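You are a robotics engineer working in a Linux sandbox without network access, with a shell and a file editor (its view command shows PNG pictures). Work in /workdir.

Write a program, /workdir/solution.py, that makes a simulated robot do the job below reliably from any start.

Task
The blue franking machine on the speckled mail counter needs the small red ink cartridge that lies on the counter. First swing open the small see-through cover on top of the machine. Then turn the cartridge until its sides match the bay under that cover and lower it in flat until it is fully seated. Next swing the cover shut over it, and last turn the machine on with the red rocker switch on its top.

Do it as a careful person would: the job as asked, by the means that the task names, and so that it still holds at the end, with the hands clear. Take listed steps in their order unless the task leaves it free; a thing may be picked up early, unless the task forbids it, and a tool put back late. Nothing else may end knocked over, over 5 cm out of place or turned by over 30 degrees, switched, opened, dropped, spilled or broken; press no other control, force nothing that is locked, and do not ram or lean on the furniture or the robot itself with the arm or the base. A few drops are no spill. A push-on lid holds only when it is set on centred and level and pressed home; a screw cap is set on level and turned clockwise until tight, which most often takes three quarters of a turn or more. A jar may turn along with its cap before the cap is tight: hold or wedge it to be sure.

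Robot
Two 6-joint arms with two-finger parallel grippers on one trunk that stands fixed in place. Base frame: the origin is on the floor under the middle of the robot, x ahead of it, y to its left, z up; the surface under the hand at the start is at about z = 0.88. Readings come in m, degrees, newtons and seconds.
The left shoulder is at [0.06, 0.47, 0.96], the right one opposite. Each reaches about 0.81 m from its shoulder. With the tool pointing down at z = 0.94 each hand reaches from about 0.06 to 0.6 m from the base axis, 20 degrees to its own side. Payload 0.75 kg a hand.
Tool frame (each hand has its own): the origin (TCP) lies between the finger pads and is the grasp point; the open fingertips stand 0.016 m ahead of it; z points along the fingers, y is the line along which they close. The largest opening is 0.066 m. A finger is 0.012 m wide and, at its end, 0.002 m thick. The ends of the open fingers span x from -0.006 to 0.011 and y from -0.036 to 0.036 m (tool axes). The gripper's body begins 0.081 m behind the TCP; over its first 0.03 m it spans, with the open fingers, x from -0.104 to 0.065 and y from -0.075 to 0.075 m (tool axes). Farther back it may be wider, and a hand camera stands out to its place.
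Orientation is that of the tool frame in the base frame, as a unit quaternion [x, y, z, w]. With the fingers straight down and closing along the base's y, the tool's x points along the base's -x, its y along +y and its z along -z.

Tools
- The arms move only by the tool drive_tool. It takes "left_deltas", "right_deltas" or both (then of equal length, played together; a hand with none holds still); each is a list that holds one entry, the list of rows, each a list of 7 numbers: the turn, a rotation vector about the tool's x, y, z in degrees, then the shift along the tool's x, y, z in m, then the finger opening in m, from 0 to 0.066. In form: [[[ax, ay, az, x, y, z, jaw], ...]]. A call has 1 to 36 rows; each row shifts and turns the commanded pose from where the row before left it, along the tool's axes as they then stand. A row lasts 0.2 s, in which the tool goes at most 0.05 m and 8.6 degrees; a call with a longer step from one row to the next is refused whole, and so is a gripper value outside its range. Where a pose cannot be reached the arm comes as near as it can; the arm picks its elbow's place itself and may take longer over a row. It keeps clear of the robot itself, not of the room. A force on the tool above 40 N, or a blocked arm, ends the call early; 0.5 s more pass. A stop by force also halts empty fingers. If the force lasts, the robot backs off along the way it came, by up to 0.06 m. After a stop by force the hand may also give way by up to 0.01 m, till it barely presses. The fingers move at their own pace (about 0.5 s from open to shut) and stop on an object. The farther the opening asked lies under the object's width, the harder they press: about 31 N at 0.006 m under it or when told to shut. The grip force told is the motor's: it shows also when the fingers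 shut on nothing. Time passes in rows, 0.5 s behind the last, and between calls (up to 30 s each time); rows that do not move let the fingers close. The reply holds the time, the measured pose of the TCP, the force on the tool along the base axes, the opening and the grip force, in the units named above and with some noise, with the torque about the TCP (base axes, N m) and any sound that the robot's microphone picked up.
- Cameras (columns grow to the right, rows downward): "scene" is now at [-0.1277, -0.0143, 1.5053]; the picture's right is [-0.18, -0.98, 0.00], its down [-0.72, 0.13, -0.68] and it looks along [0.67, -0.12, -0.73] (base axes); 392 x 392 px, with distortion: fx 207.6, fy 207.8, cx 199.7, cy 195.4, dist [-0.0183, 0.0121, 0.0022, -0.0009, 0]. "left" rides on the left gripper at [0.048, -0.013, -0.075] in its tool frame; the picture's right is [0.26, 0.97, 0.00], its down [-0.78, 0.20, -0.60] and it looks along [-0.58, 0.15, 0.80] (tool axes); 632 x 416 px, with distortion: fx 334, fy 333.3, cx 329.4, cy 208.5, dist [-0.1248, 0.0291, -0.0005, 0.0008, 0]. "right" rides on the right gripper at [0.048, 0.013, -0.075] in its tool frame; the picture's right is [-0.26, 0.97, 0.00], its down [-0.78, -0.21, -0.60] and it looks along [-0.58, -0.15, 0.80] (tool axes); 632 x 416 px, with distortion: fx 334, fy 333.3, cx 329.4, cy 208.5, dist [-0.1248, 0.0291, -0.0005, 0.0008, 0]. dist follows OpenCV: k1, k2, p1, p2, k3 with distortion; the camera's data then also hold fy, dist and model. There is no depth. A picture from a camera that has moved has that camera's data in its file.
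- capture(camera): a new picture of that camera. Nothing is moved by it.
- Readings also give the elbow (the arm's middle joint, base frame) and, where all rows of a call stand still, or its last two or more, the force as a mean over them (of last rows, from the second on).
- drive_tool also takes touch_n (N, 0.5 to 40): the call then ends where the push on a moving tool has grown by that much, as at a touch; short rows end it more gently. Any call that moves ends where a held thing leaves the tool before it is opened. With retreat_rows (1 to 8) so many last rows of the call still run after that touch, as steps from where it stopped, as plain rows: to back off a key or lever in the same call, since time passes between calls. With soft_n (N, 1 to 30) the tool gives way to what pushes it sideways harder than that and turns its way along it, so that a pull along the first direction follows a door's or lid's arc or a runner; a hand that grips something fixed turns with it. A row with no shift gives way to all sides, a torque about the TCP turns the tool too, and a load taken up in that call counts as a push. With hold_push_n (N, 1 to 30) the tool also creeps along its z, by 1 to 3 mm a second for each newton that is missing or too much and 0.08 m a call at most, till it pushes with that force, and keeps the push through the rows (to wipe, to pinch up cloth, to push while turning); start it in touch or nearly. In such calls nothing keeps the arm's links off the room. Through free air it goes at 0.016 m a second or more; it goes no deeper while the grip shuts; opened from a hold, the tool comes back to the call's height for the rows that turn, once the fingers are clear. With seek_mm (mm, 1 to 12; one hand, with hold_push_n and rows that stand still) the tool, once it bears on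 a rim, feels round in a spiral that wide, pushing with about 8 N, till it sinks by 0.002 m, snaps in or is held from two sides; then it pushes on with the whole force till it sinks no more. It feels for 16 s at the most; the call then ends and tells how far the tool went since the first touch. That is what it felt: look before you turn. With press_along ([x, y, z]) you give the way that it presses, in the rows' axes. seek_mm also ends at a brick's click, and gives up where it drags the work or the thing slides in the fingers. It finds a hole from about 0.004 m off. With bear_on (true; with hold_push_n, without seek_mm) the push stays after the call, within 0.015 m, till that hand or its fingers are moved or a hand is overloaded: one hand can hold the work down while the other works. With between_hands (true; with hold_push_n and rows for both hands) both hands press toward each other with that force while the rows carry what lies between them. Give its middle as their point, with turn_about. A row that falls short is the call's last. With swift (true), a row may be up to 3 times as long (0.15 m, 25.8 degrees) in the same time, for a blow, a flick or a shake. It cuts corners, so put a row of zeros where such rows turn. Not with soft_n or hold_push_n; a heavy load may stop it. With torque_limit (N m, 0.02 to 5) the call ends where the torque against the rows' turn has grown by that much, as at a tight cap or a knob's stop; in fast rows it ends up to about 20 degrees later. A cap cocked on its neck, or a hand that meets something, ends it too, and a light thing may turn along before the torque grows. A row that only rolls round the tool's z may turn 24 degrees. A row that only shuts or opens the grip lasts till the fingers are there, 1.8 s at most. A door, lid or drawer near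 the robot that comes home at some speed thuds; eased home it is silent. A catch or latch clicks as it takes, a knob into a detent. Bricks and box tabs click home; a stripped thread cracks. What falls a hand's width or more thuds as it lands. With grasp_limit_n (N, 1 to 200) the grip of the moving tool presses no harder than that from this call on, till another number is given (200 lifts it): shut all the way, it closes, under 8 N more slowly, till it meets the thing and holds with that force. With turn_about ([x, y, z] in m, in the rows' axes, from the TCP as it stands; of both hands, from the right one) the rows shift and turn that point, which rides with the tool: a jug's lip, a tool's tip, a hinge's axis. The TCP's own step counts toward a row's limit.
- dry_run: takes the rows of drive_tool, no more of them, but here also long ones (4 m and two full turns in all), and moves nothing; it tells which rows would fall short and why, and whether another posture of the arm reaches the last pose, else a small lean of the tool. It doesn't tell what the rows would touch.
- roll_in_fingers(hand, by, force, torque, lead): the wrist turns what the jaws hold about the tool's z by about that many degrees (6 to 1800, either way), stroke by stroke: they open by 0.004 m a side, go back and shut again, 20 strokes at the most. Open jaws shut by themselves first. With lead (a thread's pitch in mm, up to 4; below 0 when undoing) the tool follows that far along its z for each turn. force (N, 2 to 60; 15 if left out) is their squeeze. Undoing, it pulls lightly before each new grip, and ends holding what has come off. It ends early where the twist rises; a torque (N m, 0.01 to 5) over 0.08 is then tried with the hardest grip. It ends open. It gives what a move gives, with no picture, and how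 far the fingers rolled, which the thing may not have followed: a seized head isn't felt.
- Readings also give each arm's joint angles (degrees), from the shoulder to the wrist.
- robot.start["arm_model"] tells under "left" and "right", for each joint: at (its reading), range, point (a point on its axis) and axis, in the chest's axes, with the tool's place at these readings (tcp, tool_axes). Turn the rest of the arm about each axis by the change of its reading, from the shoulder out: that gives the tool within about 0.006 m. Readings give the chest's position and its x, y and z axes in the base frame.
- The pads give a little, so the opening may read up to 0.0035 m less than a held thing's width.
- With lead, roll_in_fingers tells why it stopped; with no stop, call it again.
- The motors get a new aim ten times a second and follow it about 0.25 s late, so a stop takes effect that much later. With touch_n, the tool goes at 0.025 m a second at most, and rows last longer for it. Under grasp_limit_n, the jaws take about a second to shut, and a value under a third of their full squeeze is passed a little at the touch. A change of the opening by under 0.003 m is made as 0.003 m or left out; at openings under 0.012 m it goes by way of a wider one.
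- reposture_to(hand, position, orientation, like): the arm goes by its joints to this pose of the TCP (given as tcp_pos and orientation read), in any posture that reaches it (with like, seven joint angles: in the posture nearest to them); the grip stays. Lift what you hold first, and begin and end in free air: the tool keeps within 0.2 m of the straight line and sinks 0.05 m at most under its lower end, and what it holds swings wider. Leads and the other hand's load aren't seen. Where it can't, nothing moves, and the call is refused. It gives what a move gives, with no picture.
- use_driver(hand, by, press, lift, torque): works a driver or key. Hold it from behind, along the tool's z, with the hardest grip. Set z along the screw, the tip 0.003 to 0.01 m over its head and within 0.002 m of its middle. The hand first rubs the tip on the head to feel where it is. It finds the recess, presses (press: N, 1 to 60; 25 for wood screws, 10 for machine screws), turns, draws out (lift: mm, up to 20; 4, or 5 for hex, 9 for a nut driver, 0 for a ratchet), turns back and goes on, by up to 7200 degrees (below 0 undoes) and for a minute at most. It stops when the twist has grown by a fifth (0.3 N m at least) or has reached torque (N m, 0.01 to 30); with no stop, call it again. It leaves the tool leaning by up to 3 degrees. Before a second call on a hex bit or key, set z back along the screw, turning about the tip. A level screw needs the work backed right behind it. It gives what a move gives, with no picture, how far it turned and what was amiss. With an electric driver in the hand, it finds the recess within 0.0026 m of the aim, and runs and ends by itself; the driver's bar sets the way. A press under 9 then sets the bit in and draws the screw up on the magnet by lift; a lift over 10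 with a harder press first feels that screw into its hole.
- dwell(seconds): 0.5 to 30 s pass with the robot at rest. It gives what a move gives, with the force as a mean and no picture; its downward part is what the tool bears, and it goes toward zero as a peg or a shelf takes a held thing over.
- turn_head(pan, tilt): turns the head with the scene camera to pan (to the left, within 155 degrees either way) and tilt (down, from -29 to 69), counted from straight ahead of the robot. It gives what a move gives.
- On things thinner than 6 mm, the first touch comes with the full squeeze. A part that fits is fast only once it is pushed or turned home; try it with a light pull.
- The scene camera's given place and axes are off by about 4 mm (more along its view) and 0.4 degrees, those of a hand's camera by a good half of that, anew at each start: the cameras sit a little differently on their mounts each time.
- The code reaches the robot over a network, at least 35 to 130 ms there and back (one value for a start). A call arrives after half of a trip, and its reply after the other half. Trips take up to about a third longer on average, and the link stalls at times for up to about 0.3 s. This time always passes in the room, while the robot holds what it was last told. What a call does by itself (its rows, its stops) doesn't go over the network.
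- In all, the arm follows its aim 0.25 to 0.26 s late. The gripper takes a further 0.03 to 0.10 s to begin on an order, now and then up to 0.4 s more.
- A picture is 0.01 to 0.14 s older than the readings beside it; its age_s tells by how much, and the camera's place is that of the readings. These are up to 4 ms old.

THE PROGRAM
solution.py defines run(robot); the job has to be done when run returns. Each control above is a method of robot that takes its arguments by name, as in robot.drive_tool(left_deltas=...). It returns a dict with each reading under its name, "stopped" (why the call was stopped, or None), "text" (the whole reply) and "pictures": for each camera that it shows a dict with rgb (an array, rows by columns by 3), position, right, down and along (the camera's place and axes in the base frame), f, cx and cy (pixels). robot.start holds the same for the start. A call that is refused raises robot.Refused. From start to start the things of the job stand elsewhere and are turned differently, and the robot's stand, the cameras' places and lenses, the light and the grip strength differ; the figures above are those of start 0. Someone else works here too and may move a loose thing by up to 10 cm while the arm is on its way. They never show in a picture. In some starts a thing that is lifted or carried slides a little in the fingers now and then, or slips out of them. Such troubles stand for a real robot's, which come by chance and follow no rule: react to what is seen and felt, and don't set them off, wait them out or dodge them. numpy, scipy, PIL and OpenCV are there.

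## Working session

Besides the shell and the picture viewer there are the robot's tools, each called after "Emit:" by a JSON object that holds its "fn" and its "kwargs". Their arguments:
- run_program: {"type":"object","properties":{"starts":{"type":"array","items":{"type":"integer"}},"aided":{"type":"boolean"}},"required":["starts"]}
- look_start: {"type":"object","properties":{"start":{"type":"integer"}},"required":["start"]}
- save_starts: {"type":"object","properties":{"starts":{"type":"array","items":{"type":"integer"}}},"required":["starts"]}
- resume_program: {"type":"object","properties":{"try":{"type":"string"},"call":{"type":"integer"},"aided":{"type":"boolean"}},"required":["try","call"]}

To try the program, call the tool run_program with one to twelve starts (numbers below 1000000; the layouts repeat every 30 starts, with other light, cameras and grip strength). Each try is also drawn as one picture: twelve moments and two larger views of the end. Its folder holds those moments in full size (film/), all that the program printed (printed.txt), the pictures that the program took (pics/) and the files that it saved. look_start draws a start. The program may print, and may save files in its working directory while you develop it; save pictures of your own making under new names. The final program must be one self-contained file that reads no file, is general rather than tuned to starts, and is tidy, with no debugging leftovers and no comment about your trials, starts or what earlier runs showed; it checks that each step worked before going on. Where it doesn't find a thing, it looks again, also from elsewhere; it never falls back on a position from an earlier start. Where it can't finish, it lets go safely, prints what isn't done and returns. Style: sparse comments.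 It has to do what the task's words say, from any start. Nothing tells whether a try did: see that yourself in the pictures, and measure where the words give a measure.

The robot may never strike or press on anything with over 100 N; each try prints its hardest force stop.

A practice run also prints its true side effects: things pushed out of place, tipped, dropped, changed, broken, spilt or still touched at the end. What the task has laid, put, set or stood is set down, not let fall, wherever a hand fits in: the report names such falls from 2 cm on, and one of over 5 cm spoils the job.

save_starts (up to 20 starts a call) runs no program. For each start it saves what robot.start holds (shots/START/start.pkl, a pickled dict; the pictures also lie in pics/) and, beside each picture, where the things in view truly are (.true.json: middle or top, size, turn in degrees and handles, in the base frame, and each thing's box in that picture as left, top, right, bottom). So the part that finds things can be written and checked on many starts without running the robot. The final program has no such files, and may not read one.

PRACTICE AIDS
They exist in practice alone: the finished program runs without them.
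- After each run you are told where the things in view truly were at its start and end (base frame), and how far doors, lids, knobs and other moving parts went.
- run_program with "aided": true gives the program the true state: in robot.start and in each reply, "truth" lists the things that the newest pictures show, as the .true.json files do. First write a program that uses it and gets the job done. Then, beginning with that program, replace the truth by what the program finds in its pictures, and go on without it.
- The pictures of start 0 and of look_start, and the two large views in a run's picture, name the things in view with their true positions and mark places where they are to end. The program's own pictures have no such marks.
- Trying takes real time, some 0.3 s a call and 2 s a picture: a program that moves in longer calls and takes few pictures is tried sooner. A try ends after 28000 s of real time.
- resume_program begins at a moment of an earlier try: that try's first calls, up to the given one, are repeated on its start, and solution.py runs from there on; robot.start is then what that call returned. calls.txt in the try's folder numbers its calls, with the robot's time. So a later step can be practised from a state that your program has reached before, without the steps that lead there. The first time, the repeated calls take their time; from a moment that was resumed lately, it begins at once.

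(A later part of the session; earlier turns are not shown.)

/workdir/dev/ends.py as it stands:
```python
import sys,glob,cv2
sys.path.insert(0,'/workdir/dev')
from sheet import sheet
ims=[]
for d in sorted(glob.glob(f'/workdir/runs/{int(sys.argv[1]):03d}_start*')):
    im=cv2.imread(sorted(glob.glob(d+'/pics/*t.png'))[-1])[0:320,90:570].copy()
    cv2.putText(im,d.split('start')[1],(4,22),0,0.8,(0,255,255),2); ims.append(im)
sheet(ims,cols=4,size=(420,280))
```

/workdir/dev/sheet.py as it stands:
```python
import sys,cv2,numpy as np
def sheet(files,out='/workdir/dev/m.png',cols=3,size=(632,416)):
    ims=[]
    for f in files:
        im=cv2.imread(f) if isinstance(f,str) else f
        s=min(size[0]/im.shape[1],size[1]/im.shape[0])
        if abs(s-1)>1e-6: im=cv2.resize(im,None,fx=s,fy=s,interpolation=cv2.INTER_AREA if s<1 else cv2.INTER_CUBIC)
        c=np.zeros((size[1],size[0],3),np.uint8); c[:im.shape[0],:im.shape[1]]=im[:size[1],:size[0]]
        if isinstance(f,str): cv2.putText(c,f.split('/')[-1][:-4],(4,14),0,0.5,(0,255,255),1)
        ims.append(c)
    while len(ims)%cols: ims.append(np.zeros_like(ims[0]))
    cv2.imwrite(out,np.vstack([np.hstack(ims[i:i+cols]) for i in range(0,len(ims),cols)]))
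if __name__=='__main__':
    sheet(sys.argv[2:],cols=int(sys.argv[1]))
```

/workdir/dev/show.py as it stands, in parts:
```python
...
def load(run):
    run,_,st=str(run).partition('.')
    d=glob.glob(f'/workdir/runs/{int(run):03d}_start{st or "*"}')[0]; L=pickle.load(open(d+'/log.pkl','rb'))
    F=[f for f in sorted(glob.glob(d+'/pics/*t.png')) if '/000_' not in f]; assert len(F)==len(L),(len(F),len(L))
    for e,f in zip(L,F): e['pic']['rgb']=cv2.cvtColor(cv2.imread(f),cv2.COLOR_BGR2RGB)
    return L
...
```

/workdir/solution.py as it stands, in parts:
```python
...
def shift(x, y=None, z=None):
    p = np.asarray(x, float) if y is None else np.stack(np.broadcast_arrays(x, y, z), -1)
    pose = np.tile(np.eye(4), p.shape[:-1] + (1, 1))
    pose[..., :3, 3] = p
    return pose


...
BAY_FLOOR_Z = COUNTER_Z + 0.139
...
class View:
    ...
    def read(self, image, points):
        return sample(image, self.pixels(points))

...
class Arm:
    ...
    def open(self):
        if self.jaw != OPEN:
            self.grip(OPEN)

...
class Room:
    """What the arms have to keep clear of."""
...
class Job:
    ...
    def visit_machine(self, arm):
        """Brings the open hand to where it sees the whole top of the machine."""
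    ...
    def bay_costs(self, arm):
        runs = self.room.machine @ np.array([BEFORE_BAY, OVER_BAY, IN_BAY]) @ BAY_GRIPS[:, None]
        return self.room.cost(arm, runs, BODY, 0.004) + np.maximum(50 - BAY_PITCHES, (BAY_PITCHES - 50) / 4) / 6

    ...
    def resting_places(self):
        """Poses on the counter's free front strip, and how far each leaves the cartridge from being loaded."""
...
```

Emit:
{"fn": "run_program", "kwargs": {"starts": [167,168,169,170,172,173,174,176,193,209,205,187]}}

```text
start 167: the program ran to its end; ended at 196 s after 98 calls; force stops 0; side effects: none; picture: runs/018_start167/film.png
truly, at the start (base frame, m): franker ink cover middle [0.551, -0.18, 1.058], turned to -0.0 degrees (shut 0.0, open 100.0); franker ink cartridge middle [0.282, 0.177, 0.896], turned -180.0 degrees; franker ink bay top [0.555, -0.18, 1.019], turned -90.0 degrees; tax notice middle [0.4, -0.45, 0.88], its own corners [[0.257, -0.347, 0.881], [0.264, -0.563, 0.881], [0.543, -0.553, 0.88], [0.536, -0.338, 0.88]], 100% lying open; franking machine refill key middle [0.444, -0.22, 0.991], slid to -0.0 (shut 0.0, open 0.002); franking machine priority key middle [0.444, -0.17, 0.991], slid to -0.0 (shut 0.0, open 0.002); outgoing post tray middle [0.38, -0.76, 0.905], turned -90.0 degrees; annual accounts middle [0.53, -0.76, 0.998], turned -90.0 degrees; franking machine large key middle [0.444, -0.125, 0.991], slid to -0.0 (shut 0.0, open 0.002); audit report middle [0.572, -0.76, 0.998], turned -90.0 degrees; franking machine letter key middle [0.444, -0.08, 0.991], slid to -0.0 (shut 0.0, open 0.002)
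truly, at the end (base frame, m): franker ink cartridge middle [0.553, -0.179, 1.036], turned -90.0 degrees; franker ink bay top [0.555, -0.18, 1.019], turned -90.0 degrees; tax notice middle [0.4, -0.45, 0.88], its own corners [[0.257, -0.347, 0.881], [0.264, -0.563, 0.881], [0.543, -0.553, 0.88], [0.536, -0.338, 0.88]], 100% lying open; franking machine refill key middle [0.444, -0.22, 0.991], slid to -0.0 (shut 0.0, open 0.002); franking machine priority key middle [0.444, -0.17, 0.991], slid to -0.0 (shut 0.0, open 0.002); outgoing post tray middle [0.38, -0.76, 0.905], turned -90.0 degrees; annual accounts middle [0.53, -0.76, 0.998], turned -90.0 degrees; franking machine large key middle [0.444, -0.125, 0.991], slid to -0.0 (shut 0.0, open 0.002); audit report middle [0.572, -0.76, 0.998], turned -90.0 degrees
truly, parts that move: franker ink cover turns from 0 (shut) to 100 (open) degrees: -0 at the start, -0 to 100 on the way, -0 at the end; franking machine refill key slides from 0 (shut) to 2 (open) mm: -0 at the start, -0 to -0 on the way, -0 at the end; franking machine priority key slides from 0 (shut) to 2 (open) mm: -0 at the start, -0 to -0 on the way, -0 at the end; franking machine large key slides from 0 (shut) to 2 (open) mm: -0 at the start, -0 to -0 on the way, -0 at the end; franking machine letter key slides from 0 (shut) to 2 (open) mm: -0 at the start, -0 to -0 on the way, -0 at the end; second mail drawer slides from 0 (shut) to 390 (open) mm: 0 at the start, 0 to 0 on the way, 0 at the end; franking machine power switch turns from -12 (shut) to 12 (open) degrees: -12 at the start, -12 to 12 on the way, 11.9 at the end; franking machine zero key slides from 0 (shut) to 2 (open) mm: -0 at the start, -0 to -0 on the way, -0 at the end
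Setback while trying to seat the cartridge: the cartridge is not where it was.

start 168: the program ran to its end; ended at 165 s after 91 calls; force stops 0; side effects: none; picture: runs/018_start168/film.png
truly, at the start (base frame, m): franker ink cover middle [0.552, -0.23, 1.058], turned to -0.0 degrees (shut 0.0, open 100.0); franker ink cartridge middle [0.273, -0.082, 0.896], turned -157.0 degrees; franker ink bay top [0.556, -0.23, 1.019], turned -90.0 degrees; franking machine refill key middle [0.444, -0.27, 0.991], slid to -0.0 (shut 0.0, open 0.002); tax notice middle [0.4, -0.5, 0.88], its own corners [[0.257, -0.397, 0.881], [0.264, -0.613, 0.881], [0.543, -0.603, 0.88], [0.536, -0.388, 0.88]], 100% lying open; franking machine priority key middle [0.444, -0.22, 0.991], slid to -0.0 (shut 0.0, open 0.002); franking machine large key middle [0.444, -0.175, 0.991], slid to -0.0 (shut 0.0, open 0.002); franking machine letter key middle [0.444, -0.13, 0.991], slid to -0.0 (shut 0.0, open 0.002); franking machine middle [0.508, -0.14, 0.968], turned -90.0 degrees; outgoing post tray middle [0.38, -0.81, 0.905], turned -90.0 degrees; annual accounts middle [0.53, -0.81, 0.998], turned -90.0 degrees
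truly, at the end (base frame, m): franker ink cover middle [0.552, -0.23, 1.058], turned to -0.0 degrees (shut 0.0, open 100.0); franker ink cartridge middle [0.556, -0.233, 1.036], turned -90.0 degrees; franker ink bay top [0.556, -0.23, 1.019], turned -90.0 degrees; franking machine refill key middle [0.444, -0.27, 0.991], slid to -0.0 (shut 0.0, open 0.002); tax notice middle [0.4, -0.5, 0.88], its own corners [[0.257, -0.397, 0.881], [0.264, -0.613, 0.881], [0.543, -0.603, 0.88], [0.536, -0.388, 0.88]], 100% lying open; franking machine priority key middle [0.444, -0.22, 0.991], slid to -0.0 (shut 0.0, open 0.002); franking machine large key middle [0.444, -0.175, 0.991], slid to -0.0 (shut 0.0, open 0.002); franking machine letter key middle [0.444, -0.13, 0.991], slid to -0.0 (shut 0.0, open 0.002); franking machine middle [0.508, -0.14, 0.968], turned -90.0 degrees; outgoing post tray middle [0.38, -0.81, 0.905], turned -90.0 degrees; annual accounts middle [0.53, -0.81, 0.998], turned -90.0 degrees
truly, parts that move: franker ink cover turns from 0 (shut) to 100 (open) degrees: -0 at the start, -0 to 100 on the way, -0 at the end; franking machine refill key slides from 0 (shut) to 2 (open) mm: -0 at the start, -0 to -0 on the way, -0 at the end; franking machine priority key slides from 0 (shut) to 2 (open) mm: -0 at the start, -0 to -0 on the way, -0 at the end; franking machine large key slides from 0 (shut) to 2 (open) mm: -0 at the start, -0 to -0 on the way, -0 at the end; franking machine letter key slides from 0 (shut) to 2 (open) mm: -0 at the start, -0 to -0 on the way, -0 at the end; second mail drawer slides from 0 (shut) to 390 (open) mm: 0 at the start, 0 to 0 on the way, 0 at the end; franking machine power switch turns from -12 (shut) to 12 (open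) degrees: -12 at the start, -12 to 12 on the way, 12 at the end; franking machine zero key slides from 0 (shut) to 2 (open) mm: -0 at the start, -0 to -0 on the way, -0 at the end
Setback while trying to seat the cartridge: the cartridge is not where it was.

start 169: the program ran to its end; ended at 266 s after 128 calls; force stops 0; side effects: none; picture: runs/018_start169/film.png
truly, at the start (base frame, m): franker ink cartridge middle [0.304, 0.149, 0.896], turned -52.0 degrees; franker ink bay top [0.555, -0.08, 1.019], turned -90.0 degrees; tax notice middle [0.4, -0.35, 0.88], its own corners [[0.257, -0.247, 0.881], [0.265, -0.463, 0.881], [0.543, -0.453, 0.88], [0.536, -0.237, 0.88]], 100% lying open; outgoing post tray middle [0.38, -0.66, 0.905], turned -90.0 degrees; annual accounts middle [0.53, -0.66, 0.998], turned -90.0 degrees; audit report middle [0.572, -0.66, 0.998], turned -90.0 degrees; report cooling rack middle [0.56, -0.66, 0.935], turned -90.0 degrees; franking machine refill key middle [0.444, -0.12, 0.991], slid to -0.0 (shut 0.0, open 0.002)
truly, at the end (base frame, m): franker ink cover middle [0.551, -0.08, 1.058], turned to -0.0 degrees (shut 0.0, open 100.0); franker ink cartridge middle [0.557, -0.081, 1.036], turned -94.0 degrees; franker ink bay top [0.555, -0.08, 1.019], turned -90.0 degrees; tax notice middle [0.4, -0.35, 0.88], its own corners [[0.257, -0.247, 0.881], [0.265, -0.463, 0.881], [0.543, -0.453, 0.88], [0.536, -0.237, 0.88]], 100% lying open; outgoing post tray middle [0.38, -0.66, 0.905], turned -90.0 degrees; annual accounts middle [0.53, -0.66, 0.998], turned -90.0 degrees; audit report middle [0.572, -0.66, 0.998], turned -90.0 degrees; report cooling rack middle [0.56, -0.66, 0.935],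 turned -90.0 degrees; franking machine refill key middle [0.444, -0.12, 0.991], slid to -0.0 (shut 0.0, open 0.002)
truly, parts that move: franking machine refill key slides from 0 (shut) to 2 (open) mm: -0 at the start, -0 to -0 on the way, -0 at the end; franker ink cover turns from 0 (shut) to 100 (open) degrees: -0 at the start, -0 to 100 on the way, -0 at the end; franking machine priority key slides from 0 (shut) to 2 (open) mm: -0 at the start, -0 to -0 on the way, -0 at the end; franking machine large key slides from 0 (shut) to 2 (open) mm: -0 at the start, -0 to -0 on the way, -0 at the end; franking machine letter key slides from 0 (shut) to 2 (open) mm: -0 at the start, -0 to -0 on the way, -0 at the end; second mail drawer slides from 0 (shut) to 390 (open) mm: 0 at the start, 0 to 0 on the way, 0 at the end; franking machine power switch turns from -12 (shut) to 12 (open) degrees: -12 at the start, -12 to 12 on the way, 12 at the end; franking machine zero key slides from 0 (shut) to 2 (open) mm: -0 at the start, -0 to -0 on the way, -0 at the end
Setback while trying to seat the cartridge: the right arm stopped in row 4 (right hand): the held thing left the tool; the commanded pose is now the measured one.
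Setback while trying to seat the cartridge: the cartridge is not where it was.
Setback while trying to seat the cartridge: the left arm stopped in row 11 (left hand): the held thing left the tool; the commanded pose is now the measured one.

start 170: the program ran to its end; ended at 138 s after 71 calls; force stops 0; side effects: none; picture: runs/018_start170/film.png
truly, at the start (base frame, m): franker ink cover middle [0.552, -0.18, 1.058], turned to -0.0 degrees (shut 0.0, open 100.0); franker ink cartridge middle [0.325, 0.085, 0.896], turned -31.0 degrees; franker ink bay top [0.556, -0.18, 1.019], turned -90.0 degrees; tax notice middle [0.4, -0.45, 0.88], its own corners [[0.257, -0.347, 0.881], [0.264, -0.563, 0.881], [0.543, -0.553, 0.88], [0.536, -0.338, 0.88]], 100% lying open; franking machine refill key middle [0.444, -0.22, 0.991], slid to -0.0 (shut 0.0, open 0.002); franking machine priority key middle [0.444, -0.17, 0.991], slid to -0.0 (shut 0.0, open 0.002); outgoing post tray middle [0.38, -0.76, 0.905], turned -90.0 degrees; annual accounts middle [0.53, -0.76, 0.998], turned -90.0 degrees; franking machine large key middle [0.444, -0.125, 0.991], slid to -0.0 (shut 0.0, open 0.002); audit report middle [0.572, -0.76, 0.998], turned -90.0 degrees; franking machine letter key middle [0.444, -0.08, 0.991], slid to -0.0 (shut 0.0, open 0.002)
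truly, at the end (base frame, m): franker ink cover middle [0.552, -0.18, 1.058], turned to -0.0 degrees (shut 0.0, open 100.0); franker ink cartridge middle [0.558, -0.18, 1.036], turned -88.0 degrees; franker ink bay top [0.556, -0.18, 1.019], turned -90.0 degrees; tax notice middle [0.4, -0.45, 0.88], its own corners [[0.257, -0.347, 0.881], [0.264, -0.563, 0.881], [0.543, -0.553, 0.88], [0.536, -0.338, 0.88]], 100% lying open; franking machine refill key middle [0.444, -0.22, 0.991], slid to -0.0 (shut 0.0, open 0.002); franking machine priority key middle [0.444, -0.17, 0.991], slid to -0.0 (shut 0.0, open 0.002); outgoing post tray middle [0.38, -0.76, 0.905], turned -90.0 degrees; annual accounts middle [0.53, -0.76, 0.998], turned -90.0 degrees; franking machine large key middle [0.444, -0.125, 0.991], slid to -0.0 (shut 0.0, open 0.002); audit report middle [0.572, -0.76, 0.998], turned -90.0 degrees; franking machine letter key middle [0.444, -0.08, 0.991], slid to -0.0 (shut 0.0, open 0.002)
truly, parts that move: franker ink cover turns from 0 (shut) to 100 (open) degrees: -0 at the start, -0 to 100 on the way, -0 at the end; franking machine refill key slides from 0 (shut) to 2 (open) mm: -0 at the start, -0 to -0 on the way, -0 at the end; franking machine priority key slides from 0 (shut) to 2 (open) mm: -0 at the start, -0 to -0 on the way, -0 at the end; franking machine large key slides from 0 (shut) to 2 (open) mm: -0 at the start, -0 to -0 on the way, -0 at the end; franking machine letter key slides from 0 (shut) to 2 (open) mm: -0 at the start, -0 to -0 on the way, -0 at the end; second mail drawer slides from 0 (shut) to 390 (open) mm: 0 at the start, 0 to 0 on the way, 0 at the end; franking machine power switch turns from -12 (shut) to 12 (open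) degrees: -12 at the start, -12 to 12 on the way, 12 at the end; franking machine zero key slides from 0 (shut) to 2 (open) mm: -0 at the start, -0 to -0 on the way, -0 at the end

start 172: the program ran to its end; ended at 129 s after 76 calls; force stops 0; side effects: none; picture: runs/018_start172/film.png
truly, at the start (base frame, m): franker ink cover middle [0.602, -0.23, 1.058], turned to -0.0 degrees (shut 0.0, open 100.0); franker ink cartridge middle [0.334, 0.069, 0.896], turned -53.0 degrees; franker ink bay top [0.606, -0.23, 1.019], turned -90.0 degrees; tax notice middle [0.45, -0.5, 0.88], its own corners [[0.307, -0.397, 0.881], [0.315, -0.613, 0.881], [0.593, -0.603, 0.88], [0.586, -0.387, 0.88]], 100% lying open; franking machine refill key middle [0.494, -0.27, 0.991], slid to -0.0 (shut 0.0, open 0.002); franking machine priority key middle [0.494, -0.22, 0.991], slid to -0.0 (shut 0.0, open 0.002); franking machine large key middle [0.494, -0.175, 0.991], slid to -0.0 (shut 0.0, open 0.002); franking machine letter key middle [0.494, -0.13, 0.991], slid to -0.0 (shut 0.0, open 0.002); outgoing post tray middle [0.43, -0.81, 0.905], turned -90.0 degrees
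truly, at the end (base frame, m): franker ink cover middle [0.601, -0.23, 1.058], turned to -0.0 degrees (shut 0.0, open 100.0); franker ink cartridge middle [0.605, -0.23, 1.036], turned -88.0 degrees; franker ink bay top [0.605, -0.23, 1.019], turned -90.0 degrees; tax notice middle [0.45, -0.5, 0.88], its own corners [[0.307, -0.397, 0.881], [0.315, -0.613, 0.881], [0.593, -0.603, 0.88], [0.586, -0.387, 0.88]], 100% lying open; franking machine refill key middle [0.494, -0.27, 0.991], slid to -0.0 (shut 0.0, open 0.002); franking machine priority key middle [0.494, -0.22, 0.991], slid to -0.0 (shut 0.0, open 0.002); franking machine large key middle [0.494, -0.175, 0.991], slid to -0.0 (shut 0.0, open 0.002); franking machine letter key middle [0.494, -0.13, 0.991], slid to -0.0 (shut 0.0, open 0.002); outgoing post tray middle [0.43, -0.81, 0.905], turned -90.0 degrees
truly, parts that move: franker ink cover turns from 0 (shut) to 100 (open) degrees: -0 at the start, -0 to 100 on the way, -0 at the end; franking machine refill key slides from 0 (shut) to 2 (open) mm: -0 at the start, -0 to -0 on the way, -0 at the end; franking machine priority key slides from 0 (shut) to 2 (open) mm: -0 at the start, -0 to -0 on the way, -0 at the end; franking machine large key slides from 0 (shut) to 2 (open) mm: -0 at the start, -0 to -0 on the way, -0 at the end; franking machine letter key slides from 0 (shut) to 2 (open) mm: -0 at the start, -0 to -0 on the way, -0 at the end; second mail drawer slides from 0 (shut) to 390 (open) mm: 0 at the start, 0 to 0 on the way, 0 at the end; franking machine power switch turns from -12 (shut) to 12 (open) degrees: -12 at the start, -12 to 12 on the way, 12 at the end; franking machine zero key slides from 0 (shut) to 2 (open) mm: -0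 at the start, -0 to -0 on the way, -0 at the end

start 173: the program ran to its end; ended at 164 s after 92 calls; force stops 0; side effects: none; picture: runs/018_start173/film.png
truly, at the start (base frame, m): franker ink cover middle [0.552, -0.23, 1.058], turned to -0.0 degrees (shut 0.0, open 100.0); franker ink cartridge middle [0.274, 0.066, 0.896], turned -104.0 degrees; franker ink bay top [0.556, -0.23, 1.019], turned -90.0 degrees; tax notice middle [0.4, -0.5, 0.88], its own corners [[0.257, -0.397, 0.881], [0.265, -0.613, 0.881], [0.543, -0.603, 0.88], [0.536, -0.388, 0.88]], 100% lying open; franking machine refill key middle [0.444, -0.27, 0.991], slid to -0.0 (shut 0.0, open 0.002); franking machine priority key middle [0.444, -0.22, 0.991], slid to -0.0 (shut 0.0, open 0.002); franking machine large key middle [0.444, -0.175, 0.991], slid to -0.0 (shut 0.0, open 0.002); franking machine letter key middle [0.444, -0.13, 0.991], slid to -0.0 (shut 0.0, open 0.002); franking machine middle [0.508, -0.14, 0.968], turned -90.0 degrees; outgoing post tray middle [0.38, -0.81, 0.905], turned -90.0 degrees; annual accounts middle [0.53, -0.81, 0.998], turned -90.0 degrees
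truly, at the end (base frame, m): franker ink cover middle [0.552, -0.23, 1.058], turned to -0.0 degrees (shut 0.0, open 100.0); franker ink cartridge middle [0.555, -0.229, 1.036], turned 86.0 degrees; franker ink bay top [0.556, -0.23, 1.019], turned -90.0 degrees; tax notice middle [0.4, -0.5, 0.88], its own corners [[0.257, -0.397, 0.881], [0.265, -0.613, 0.881], [0.543, -0.603, 0.88], [0.536, -0.388, 0.88]], 100% lying open; franking machine refill key middle [0.444, -0.27, 0.991], slid to -0.0 (shut 0.0, open 0.002); franking machine priority key middle [0.444, -0.22, 0.991], slid to -0.0 (shut 0.0, open 0.002); franking machine large key middle [0.444, -0.175, 0.991], slid to -0.0 (shut 0.0, open 0.002); franking machine letter key middle [0.444, -0.13, 0.991], slid to -0.0 (shut 0.0, open 0.002); outgoing post tray middle [0.38, -0.81, 0.905], turned -90.0 degrees; franking machine middle [0.508, -0.14, 0.968], turned -90.0 degrees; annual accounts middle [0.53, -0.81, 0.998], turned -90.0 degrees
truly, parts that move: franker ink cover turns from 0 (shut) to 100 (open) degrees: -0 at the start, -0 to 100 on the way, -0 at the end; franking machine refill key slides from 0 (shut) to 2 (open) mm: -0 at the start, -0 to -0 on the way, -0 at the end; franking machine priority key slides from 0 (shut) to 2 (open) mm: -0 at the start, -0 to -0 on the way, -0 at the end; franking machine large key slides from 0 (shut) to 2 (open) mm: -0 at the start, -0 to -0 on the way, -0 at the end; franking machine letter key slides from 0 (shut) to 2 (open) mm: -0 at the start, -0 to -0 on the way, -0 at the end; second mail drawer slides from 0 (shut) to 390 (open) mm: 0 at the start, 0 to 0 on the way, 0 at the end; franking machine power switch turns from -12 (shut) to 12 (open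) degrees: -12 at the start, -12 to 12 on the way, 12 at the end; franking machine zero key slides from 0 (shut) to 2 (open) mm: -0 at the start, -0 to -0 on the way, -0 at the end

start 174: the program ran to its end; ended at 163 s after 94 calls; force stops 0; side effects: none; picture: runs/018_start174/film.png
truly, at the start (base frame, m): franker ink cover middle [0.602, -0.23, 1.058], turned to -0.0 degrees (shut 0.0, open 100.0); franker ink cartridge middle [0.354, 0.149, 0.896], turned -130.0 degrees; franker ink bay top [0.605, -0.23, 1.019], turned -90.0 degrees; tax notice middle [0.45, -0.5, 0.88], its own corners [[0.307, -0.397, 0.881], [0.314, -0.613, 0.881], [0.593, -0.603, 0.88], [0.586, -0.387, 0.88]], 100% lying open; franking machine refill key middle [0.494, -0.27, 0.991], slid to -0.0 (shut 0.0, open 0.002); franking machine priority key middle [0.494, -0.22, 0.991], slid to -0.0 (shut 0.0, open 0.002); franking machine large key middle [0.494, -0.175, 0.991], slid to -0.0 (shut 0.0, open 0.002); franking machine letter key middle [0.494, -0.13, 0.991], slid to -0.0 (shut 0.0, open 0.002); outgoing post tray middle [0.43, -0.81, 0.905], turned -90.0 degrees
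truly, at the end (base frame, m): franker ink cover middle [0.602, -0.23, 1.058], turned to -0.0 degrees (shut 0.0, open 100.0); franker ink cartridge middle [0.606, -0.231, 1.036], turned -91.0 degrees; franker ink bay top [0.605, -0.23, 1.019], turned -90.0 degrees; tax notice middle [0.45, -0.5, 0.88], its own corners [[0.307, -0.397, 0.881], [0.314, -0.613, 0.881], [0.593, -0.603, 0.88], [0.586, -0.387, 0.88]], 100% lying open; franking machine refill key middle [0.494, -0.27, 0.991], slid to -0.0 (shut 0.0, open 0.002); franking machine priority key middle [0.494, -0.22, 0.991], slid to -0.0 (shut 0.0, open 0.002); franking machine large key middle [0.494, -0.175, 0.991], slid to -0.0 (shut 0.0, open 0.002); franking machine letter key middle [0.494, -0.13, 0.991], slid to -0.0 (shut 0.0, open 0.002)
truly, parts that move: franker ink cover turns from 0 (shut) to 100 (open) degrees: -0 at the start, -0 to 100 on the way, -0 at the end; franking machine refill key slides from 0 (shut) to 2 (open) mm: -0 at the start, -0 to -0 on the way, -0 at the end; franking machine priority key slides from 0 (shut) to 2 (open) mm: -0 at the start, -0 to -0 on the way, -0 at the end; franking machine large key slides from 0 (shut) to 2 (open) mm: -0 at the start, -0 to -0 on the way, -0 at the end; franking machine letter key slides from 0 (shut) to 2 (open) mm: -0 at the start, -0 to -0 on the way, -0 at the end; second mail drawer slides from 0 (shut) to 390 (open) mm: 0 at the start, 0 to 0 on the way, 0 at the end; franking machine power switch turns from -12 (shut) to 12 (open) degrees: -12 at the start, -12 to 12 on the way, 12 at the end; franking machine zero key slides from 0 (shut) to 2 (open) mm: -0 at the start, -0 to -0 on the way, -0 at the end

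start 176: the program ran to its end; ended at 160 s after 91 calls; force stops 0; side effects: none; picture: runs/018_start176/film.png
truly, at the start (base frame, m): franker ink cover middle [0.552, -0.18, 1.058], turned to -0.0 degrees (shut 0.0, open 100.0); franker ink cartridge middle [0.329, 0.201, 0.896], turned -100.0 degrees; franker ink bay top [0.556, -0.18, 1.019], turned -90.0 degrees; tax notice middle [0.4, -0.45, 0.88], its own corners [[0.257, -0.347, 0.881], [0.265, -0.563, 0.881], [0.543, -0.553, 0.88], [0.536, -0.337, 0.88]], 100% lying open; franking machine refill key middle [0.444, -0.22, 0.991], slid to -0.0 (shut 0.0, open 0.002); franking machine priority key middle [0.444, -0.17, 0.991], slid to -0.0 (shut 0.0, open 0.002); outgoing post tray middle [0.38, -0.76, 0.905], turned -90.0 degrees; franking machine large key middle [0.444, -0.125, 0.991], slid to -0.0 (shut 0.0, open 0.002); annual accounts middle [0.53, -0.76, 0.998], turned -90.0 degrees; audit report middle [0.572, -0.76, 0.998], turned -90.0 degrees; franking machine letter key middle [0.444, -0.08, 0.991], slid to -0.0 (shut 0.0, open 0.002)
truly, at the end (base frame, m): franker ink cover middle [0.551, -0.18, 1.058], turned to -0.0 degrees (shut 0.0, open 100.0); franker ink cartridge middle [0.556, -0.181, 1.036], turned -90.0 degrees; franker ink bay top [0.555, -0.18, 1.019], turned -90.0 degrees; tax notice middle [0.4, -0.45, 0.88], its own corners [[0.257, -0.347, 0.881], [0.265, -0.563, 0.881], [0.543, -0.553, 0.88], [0.536, -0.337, 0.88]], 100% lying open; franking machine refill key middle [0.444, -0.22, 0.991], slid to -0.0 (shut 0.0, open 0.002); franking machine priority key middle [0.444, -0.17, 0.991], slid to -0.0 (shut 0.0, open 0.002); outgoing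 post tray middle [0.38, -0.76, 0.905], turned -90.0 degrees; franking machine large key middle [0.444, -0.125, 0.991], slid to -0.0 (shut 0.0, open 0.002); annual accounts middle [0.53, -0.76, 0.998], turned -90.0 degrees; audit report middle [0.572, -0.76, 0.998], turned -90.0 degrees; franking machine letter key middle [0.444, -0.08, 0.991], slid to -0.0 (shut 0.0, open 0.002)
truly, parts that move: franker ink cover turns from 0 (shut) to 100 (open) degrees: -0 at the start, -0 to 100 on the way, -0 at the end; franking machine refill key slides from 0 (shut) to 2 (open) mm: -0 at the start, -0 to -0 on the way, -0 at the end; franking machine priority key slides from 0 (shut) to 2 (open) mm: -0 at the start, -0 to -0 on the way, -0 at the end; franking machine large key slides from 0 (shut) to 2 (open) mm: -0 at the start, -0 to -0 on the way, -0 at the end; franking machine letter key slides from 0 (shut) to 2 (open) mm: -0 at the start, -0 to -0 on the way, -0 at the end; second mail drawer slides from 0 (shut) to 390 (open) mm: 0 at the start, 0 to 0 on the way, 0 at the end; franking machine power switch turns from -12 (shut) to 12 (open) degrees: -12 at the start, -12 to 12 on the way, 12 at the end; franking machine zero key slides from 0 (shut) to 2 (open) mm: -0 at the start, -0 to -0 on the way, -0 at the end

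start 193: the program ran to its end; ended at 218 s after 109 calls; force stops 0; side effects: none; picture: runs/018_start193/film.png
truly, at the start (base frame, m): franker ink cover middle [0.601, -0.03, 1.058], turned to -0.0 degrees (shut 0.0, open 100.0); franker ink cartridge middle [0.355, 0.144, 0.896], turned 33.0 degrees; franker ink bay top [0.605, -0.03, 1.019], turned -90.0 degrees; outgoing post tray middle [0.43, -0.61, 0.905], turned -90.0 degrees; annual accounts middle [0.58, -0.61, 0.998], turned -90.0 degrees; tax notice middle [0.45, -0.3, 0.88], its own corners [[0.307, -0.197, 0.881], [0.314, -0.413, 0.881], [0.593, -0.403, 0.88], [0.586, -0.187, 0.88]], 100% lying open; audit report middle [0.622, -0.61, 0.998], turned -90.0 degrees; report cooling rack middle [0.61, -0.61, 0.935], turned -90.0 degrees
truly, at the end (base frame, m): franker ink cover middle [0.602, -0.03, 1.058], turned to -0.0 degrees (shut 0.0, open 100.0); franker ink cartridge middle [0.604, -0.031, 1.036], turned 93.0 degrees; franker ink bay top [0.605, -0.03, 1.019], turned -90.0 degrees; franking machine power switch middle [0.621, 0.1, 1.018], turned to 12.0 degrees (shut -12.0, open 12.0); outgoing post tray middle [0.43, -0.61, 0.905], turned -90.0 degrees; annual accounts middle [0.58, -0.61, 0.998], turned -90.0 degrees; tax notice middle [0.45, -0.3, 0.88], its own corners [[0.307, -0.197, 0.881], [0.314, -0.413, 0.881], [0.593, -0.403, 0.88], [0.586, -0.187, 0.88]], 100% lying open; audit report middle [0.622, -0.61, 0.998], turned -90.0 degrees; report cooling rack middle [0.61, -0.61, 0.935], turned -90.0 degrees
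truly, parts that move: franker ink cover turns from 0 (shut) to 100 (open) degrees: -0 at the start, -0 to 100 on the way, -0 at the end; franking machine priority key slides from 0 (shut) to 2 (open) mm: -0 at the start, -0 to -0 on the way, -0 at the end; franking machine large key slides from 0 (shut) to 2 (open) mm: -0 at the start, -0 to -0 on the way, -0 at the end; franking machine refill key slides from 0 (shut) to 2 (open) mm: -0 at the start, -0 to -0 on the way, -0 at the end; franking machine letter key slides from 0 (shut) to 2 (open) mm: -0 at the start, -0 to -0 on the way, -0 at the end; second mail drawer slides from 0 (shut) to 390 (open) mm: 0 at the start, 0 to 0 on the way, 0 at the end; franking machine power switch turns from -12 (shut) to 12 (open) degrees: -12 at the start, -12 to 12 on the way, 12 at the end; franking machine zero key slides from 0 (shut) to 2 (open) mm: -0 at the start, -0 to -0 on the way, -0 at the end
Setback while trying to seat the cartridge: the cartridge can no longer be taken this way.

start 209: the program ran to its end; ended at 198 s after 102 calls; force stops 0; side effects: none; picture: runs/018_start209/film.png
truly, at the start (base frame, m): franker ink cartridge middle [0.34, 0.148, 0.896], turned 95.0 degrees; franker ink bay top [0.606, -0.03, 1.019], turned -90.0 degrees; outgoing post tray middle [0.43, -0.61, 0.905], turned -90.0 degrees; annual accounts middle [0.58, -0.61, 0.998], turned -90.0 degrees; tax notice middle [0.45, -0.3, 0.88], its own corners [[0.307, -0.197, 0.881], [0.314, -0.413, 0.881], [0.593, -0.403, 0.88], [0.586, -0.188, 0.88]], 100% lying open; audit report middle [0.622, -0.61, 0.998], turned -90.0 degrees; report cooling rack middle [0.61, -0.61, 0.935], turned -90.0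 degrees
truly, at the end (base frame, m): franker ink cover middle [0.602, -0.03, 1.058], turned to -0.0 degrees (shut 0.0, open 100.0); franker ink cartridge middle [0.604, -0.029, 1.036], turned -93.0 degrees; franker ink bay top [0.606, -0.03, 1.019], turned -90.0 degrees; outgoing post tray middle [0.43, -0.61, 0.905], turned -90.0 degrees; annual accounts middle [0.58, -0.61, 0.998], turned -90.0 degrees; tax notice middle [0.45, -0.3, 0.88], its own corners [[0.307, -0.197, 0.881], [0.314, -0.413, 0.881], [0.593, -0.403, 0.88], [0.586, -0.188, 0.88]], 100% lying open; audit report middle [0.622, -0.61, 0.998], turned -90.0 degrees; report cooling rack middle [0.61, -0.61, 0.935], turned -90.0 degrees
truly, parts that move: franking machine priority key slides from 0 (shut) to 2 (open) mm: -0 at the start, -0 to -0 on the way, -0 at the end; franking machine large key slides from 0 (shut) to 2 (open) mm: -0 at the start, -0 to -0 on the way, -0 at the end; franking machine refill key slides from 0 (shut) to 2 (open) mm: -0 at the start, -0 to -0 on the way, -0 at the end; franking machine letter key slides from 0 (shut) to 2 (open) mm: -0 at the start, -0 to -0 on the way, -0 at the end; second mail drawer slides from 0 (shut) to 390 (open) mm: 0 at the start, 0 to 0 on the way, 0 at the end; franker ink cover turns from 0 (shut) to 100 (open) degrees: -0 at the start, -0 to 100 on the way, -0 at the end; franking machine power switch turns from -12 (shut) to 12 (open) degrees: -12 at the start, -12 to 12 on the way, 12 at the end; franking machine zero key slides from 0 (shut) to 2 (open) mm: -0 at the start, -0 to -0 on the way, -0 at the end

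start 205: the program ran to its end; ended at 157 s after 99 calls; force stops 0; side effects: none; picture: runs/018_start205/film.png
truly, at the start (base frame, m): franker ink cartridge middle [0.435, 0.0, 0.896], turned -39.0 degrees; franker ink bay top [0.656, -0.23, 1.019], turned -90.0 degrees; tax notice middle [0.5, -0.5, 0.88], its own corners [[0.357, -0.397, 0.881], [0.364, -0.613, 0.881], [0.643, -0.603, 0.88], [0.636, -0.388, 0.88]], 100% lying open; franking machine refill key middle [0.544, -0.27, 0.991], slid to -0.0 (shut 0.0, open 0.002); franking machine priority key middle [0.544, -0.22, 0.991], slid to -0.0 (shut 0.0, open 0.002); franking machine large key middle [0.544, -0.175, 0.991], slid to -0.0 (shut 0.0, open 0.002); franking machine letter key middle [0.544, -0.13, 0.991], slid to -0.0 (shut 0.0, open 0.002)
truly, at the end (base frame, m): franker ink cartridge middle [0.655, -0.23, 1.036], turned -92.0 degrees; franker ink bay top [0.656, -0.23, 1.019], turned -90.0 degrees; tax notice middle [0.5, -0.5, 0.88], its own corners [[0.357, -0.397, 0.881], [0.364, -0.613, 0.881], [0.643, -0.603, 0.88], [0.636, -0.388, 0.88]], 100% lying open; franking machine refill key middle [0.544, -0.27, 0.991], slid to -0.0 (shut 0.0, open 0.002); franking machine priority key middle [0.544, -0.22, 0.991], slid to -0.0 (shut 0.0, open 0.002); franking machine large key middle [0.544, -0.175, 0.991], slid to -0.0 (shut 0.0, open 0.002)
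truly, parts that move: franking machine refill key slides from 0 (shut) to 2 (open) mm: -0 at the start, -0 to -0 on the way, -0 at the end; franking machine priority key slides from 0 (shut) to 2 (open) mm: -0 at the start, -0 to -0 on the way, -0 at the end; franking machine large key slides from 0 (shut) to 2 (open) mm: -0 at the start, -0 to -0 on the way, -0 at the end; franking machine letter key slides from 0 (shut) to 2 (open) mm: -0 at the start, -0 to -0 on the way, -0 at the end; second mail drawer slides from 0 (shut) to 390 (open) mm: 0 at the start, 0 to 0 on the way, 0 at the end; franker ink cover turns from 0 (shut) to 100 (open) degrees: -0 at the start, -0 to 100 on the way, -0 at the end; franking machine power switch turns from -12 (shut) to 12 (open) degrees: -12 at the start, -12 to 12 on the way, 12 at the end; franking machine zero key slides from 0 (shut) to 2 (open) mm: -0 at the start, -0 to -0 on the way, -0 at the end

start 187: the program ran to its end; ended at 173 s after 93 calls; force stops 0; side effects: none; picture: runs/018_start187/film.png
truly, at the start (base frame, m): franker ink cover middle [0.551, 0.02, 1.058], turned to -0.0 degrees (shut 0.0, open 100.0); franker ink cartridge middle [0.283, 0.352, 0.896], turned 170.0 degrees; franker ink bay top [0.555, 0.02, 1.019], turned -90.0 degrees; outgoing post tray middle [0.38, -0.56, 0.905], turned -90.0 degrees; annual accounts middle [0.53, -0.56, 0.998], turned -90.0 degrees; audit report middle [0.572, -0.56, 0.998], turned -90.0 degrees; report cooling rack middle [0.56, -0.56, 0.935], turned -90.0 degrees; tax notice middle [0.4, -0.25, 0.88], its own corners [[0.257, -0.147, 0.881], [0.264, -0.363, 0.881], [0.543, -0.353, 0.88], [0.536, -0.138, 0.88]], 100%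 lying open; franking machine letter key middle [0.444, 0.12, 0.991], slid to -0.0 (shut 0.0, open 0.002)
truly, at the end (base frame, m): franker ink cover middle [0.551, 0.02, 1.058], turned to -0.0 degrees (shut 0.0, open 100.0); franker ink cartridge middle [0.556, 0.019, 1.036], turned -93.0 degrees; franker ink bay top [0.555, 0.02, 1.019], turned -90.0 degrees; franking machine power switch middle [0.571, 0.15, 1.018], turned to 12.0 degrees (shut -12.0, open 12.0); outgoing post tray middle [0.38, -0.56, 0.905], turned -90.0 degrees; annual accounts middle [0.53, -0.56, 0.998], turned -90.0 degrees; audit report middle [0.572, -0.56, 0.998], turned -90.0 degrees; report cooling rack middle [0.56, -0.56, 0.935], turned -90.0 degrees; tax notice middle [0.4, -0.25, 0.88], its own corners [[0.257, -0.147, 0.881], [0.264, -0.363, 0.881], [0.543, -0.353, 0.88], [0.536, -0.138, 0.88]], 100% lying open; franking machine letter key middle [0.444, 0.12, 0.991], slid to -0.0 (shut 0.0, open 0.002)
truly, parts that move: franker ink cover turns from 0 (shut) to 100 (open) degrees: -0 at the start, -0 to 100 on the way, -0 at the end; franking machine letter key slides from 0 (shut) to 2 (open) mm: -0 at the start, -0 to -0 on the way, -0 at the end; franking machine priority key slides from 0 (shut) to 2 (open) mm: -0 at the start, -0 to -0 on the way, -0 at the end; franking machine large key slides from 0 (shut) to 2 (open) mm: -0 at the start, -0 to -0 on the way, -0 at the end; franking machine refill key slides from 0 (shut) to 2 (open) mm: -0 at the start, -0 to -0 on the way, -0 at the end; second mail drawer slides from 0 (shut) to 390 (open) mm: 0 at the start, 0 to 0 on the way, 0 at the end; franking machine power switch turns from -12 (shut) to 12 (open) degrees: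 -12 at the start, -12 to 12 on the way, 12 at the end; franking machine zero key slides from 0 (shut) to 2 (open) mm: -0 at the start, -0 to -0 on the way, -0 at the end
```

View /workdir/dev/m.png

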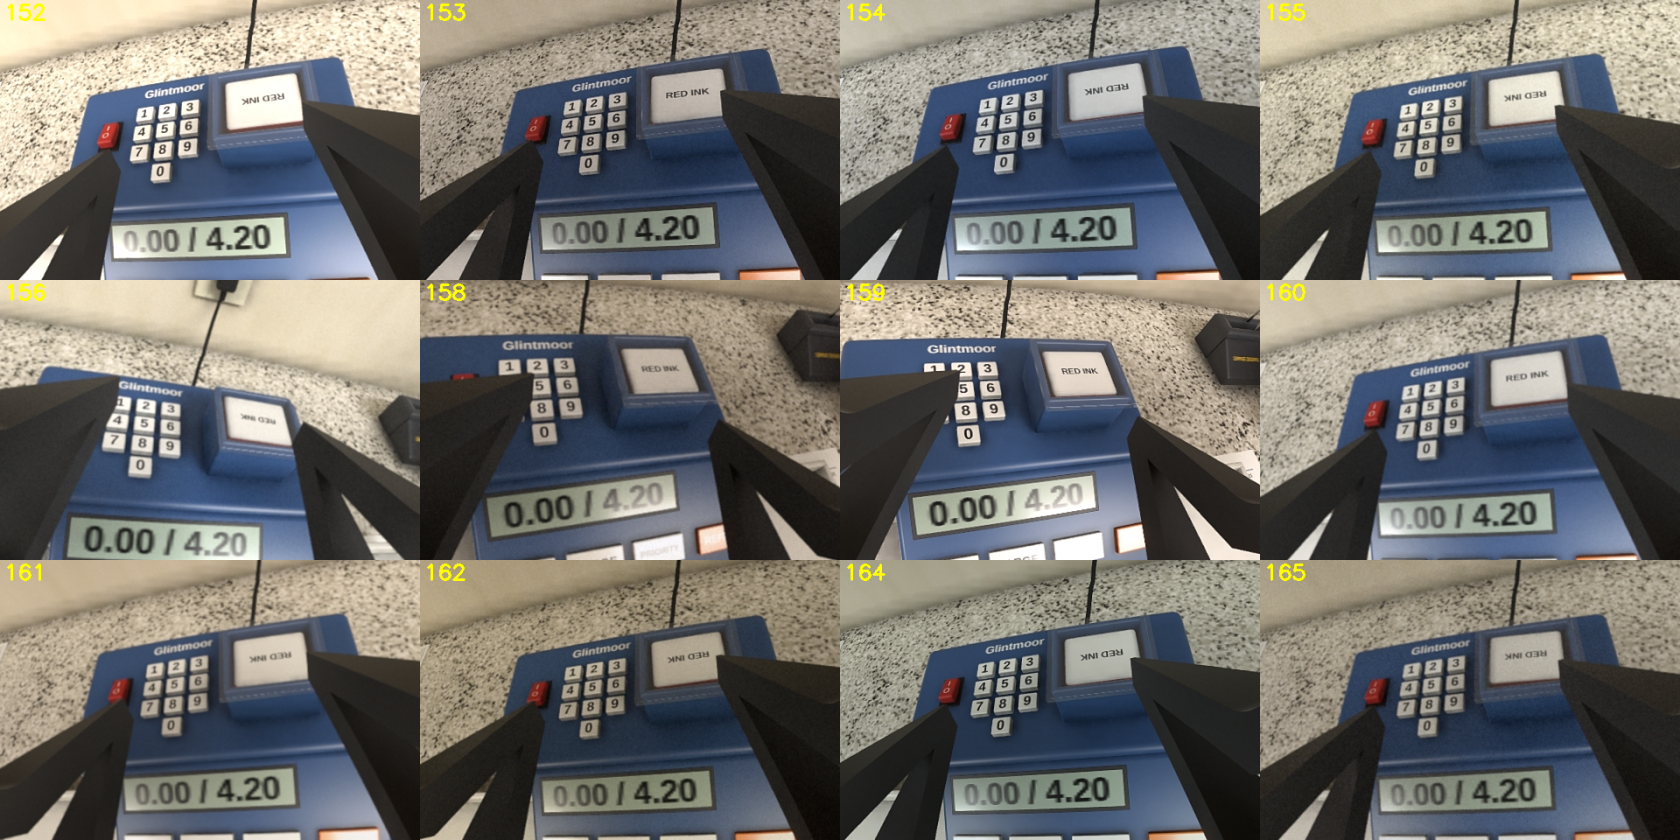

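```bash
cd /workdir && rm -f dev/m.png && python3 dev/ends.py 18; python3 - <<'E'
import json,glob
t=json.load(open(glob.glob('/workdir/shots/0/pics/*scene*.true.json')[0])); t=t if isinstance(t,list) else t.get('things',t)
for x in t:
    if 'ink' in x['name']: print(x)
E
cmp solution.py runs/018_start187/solution.py && cmp solution.py runs/017_start152/solution.py && echo same; grep -c "" runs/01[78]_*/printed.txt | grep -v ":0"
```

```text
{'name': 'franker ink cover', 'centre': [0.602, -0.23, 1.058], 'handles': [[0.573, -0.23, 1.058]], 'moves': 'turns', 'axis': [0.0, 1.0, 0.0], 'pivot': [0.632, -0.1, 1.058], 'now': -0.0, 'shut_open': [0.0, 100.0], 'box': [212, 130, 230, 140]}
{'name': 'franker ink cartridge', 'centre': [0.385, 0.145, 0.896], 'size': [0.048, 0.04, 0.033], 'yaw': -24.0, 'tilt': 0, 'foot_top_z': [0.88, 0.913], 'box': [126, 206, 142, 223]}
{'name': 'franker ink bay', 'top': [0.606, -0.23, 1.019], 'size': [0.054, 0.046], 'yaw': -90.0}
same
runs/017_start156/printed.txt:1
runs/017_start162/printed.txt:1
runs/017_start164/printed.txt:1
runs/018_start167/printed.txt:1
runs/018_start168/printed.txt:1
runs/018_start169/printed.txt:3
runs/018_start193/printed.txt:1
```

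View /workdir/dev/m.png

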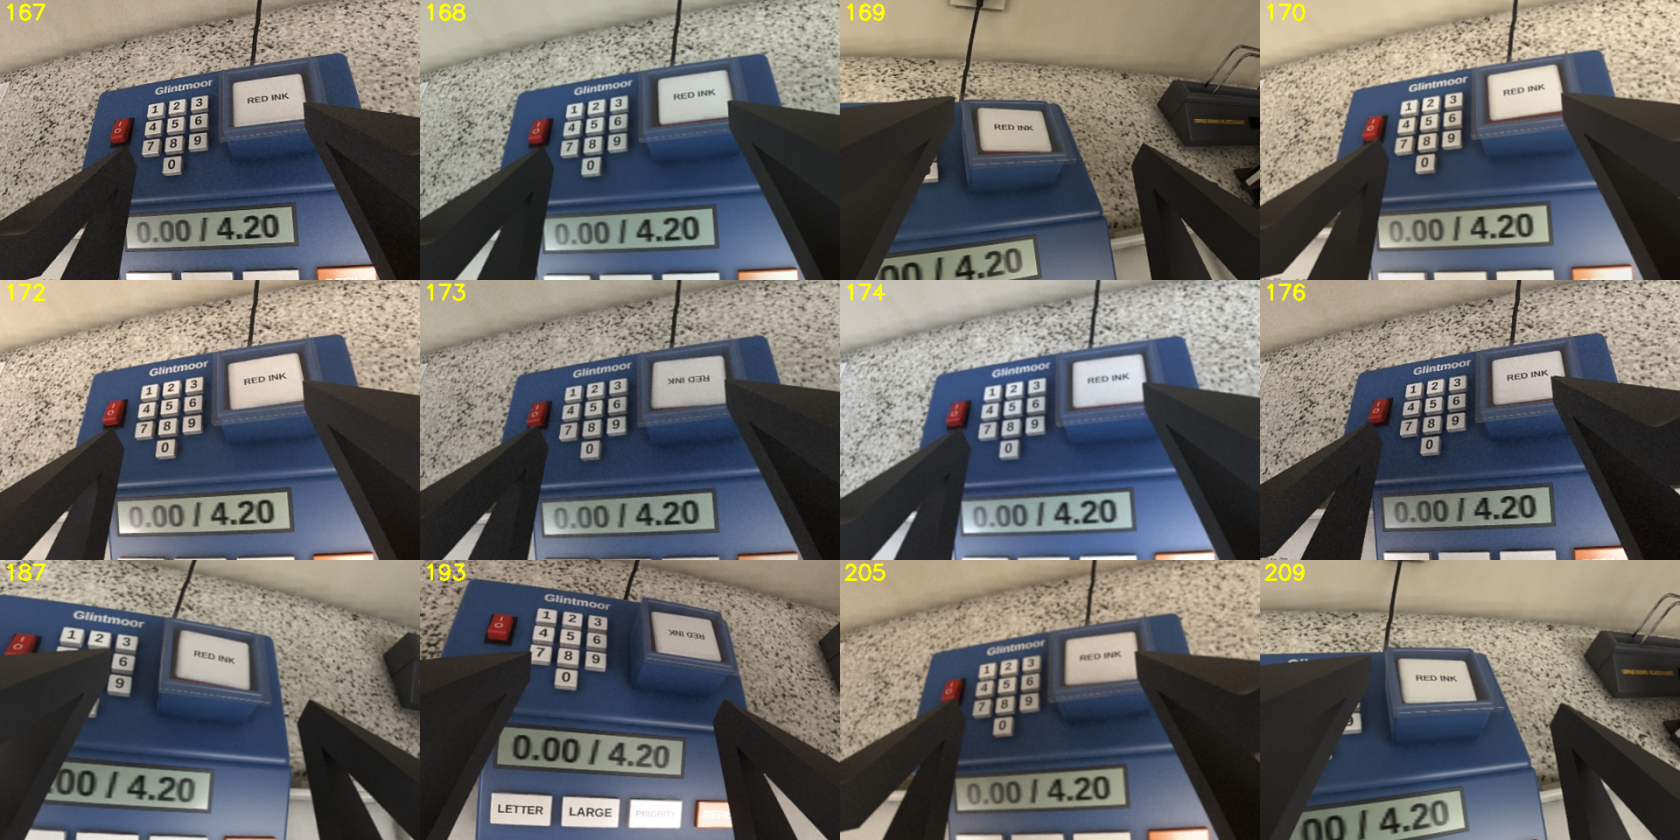

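```bash
cd /workdir/dev && cat > t25.py <<'E'
import sys,pickle,warnings; warnings.simplefilter('ignore')
exec(open('/workdir/solution.py').read())
class R: start=pickle.load(open('/workdir/shots/0/start.pkl','rb'))
job=Job(R)
class Stop(Exception): pass
def probe(step):
    out=[]
    orig=job.cheapest
    def ch(costs,what):
        out.append(np.min(costs)); raise Stop
    job.cheapest=ch
    try: step()
    except Stop: pass
    job.cheapest=orig
    return out[0]
ys=np.arange(-0.33,0.13,0.05)
print('      '+' '.join('%11.2f'%y for y in ys))
for x in (0.506,0.556,0.606,0.656,0.706):
    row=[]
    for y in ys:
        job.room=Room(shift(x,y,BAY_FLOOR_Z)); c=[probe(job.open_cover)]
        job.room.cover_open=True
        c+=[min(job.bay_costs(a).min() for a in job.arms), job.resting_places()[1].min(), probe(job.look_into_bay), probe(job.shut_cover)]
        job.room.cover_open=False
        c+=[probe(job.switch_on), probe(lambda: job.visit_machine(job.loader))]
        row.append('%11s'%''.join('X' if not np.isfinite(v) else str(int(min(v,9))) for v in c))
    print('%.3f'%x,*row)
E
timeout 550 python3 t25.py
```

```text
            -0.33       -0.28       -0.23       -0.18       -0.13       -0.08       -0.03        0.02        0.07        0.12
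0.506     4003220     3003220     3003220     3003220     3003220     3003220     3003320     3003320     3003320     3003220
0.556     4003220     4003220     3003220     3003230     3003330     3003320     3103420     3103420     3003320     3003320
0.606     4003220     4003220     3003230     3003360     3003340     3003430     5403620     5603720     3103420     3003320
0.656     4003330     4003340     3003370     30033X0     30034X0     5303840     9XX3X30     9XX4X21     5503920     4103520
0.706     5003470     50035X0     40034X0     41037X0     7403XX0     XXX4XX0     XXX6X81     XXX7X44     XXX4X3X     8603X20
```

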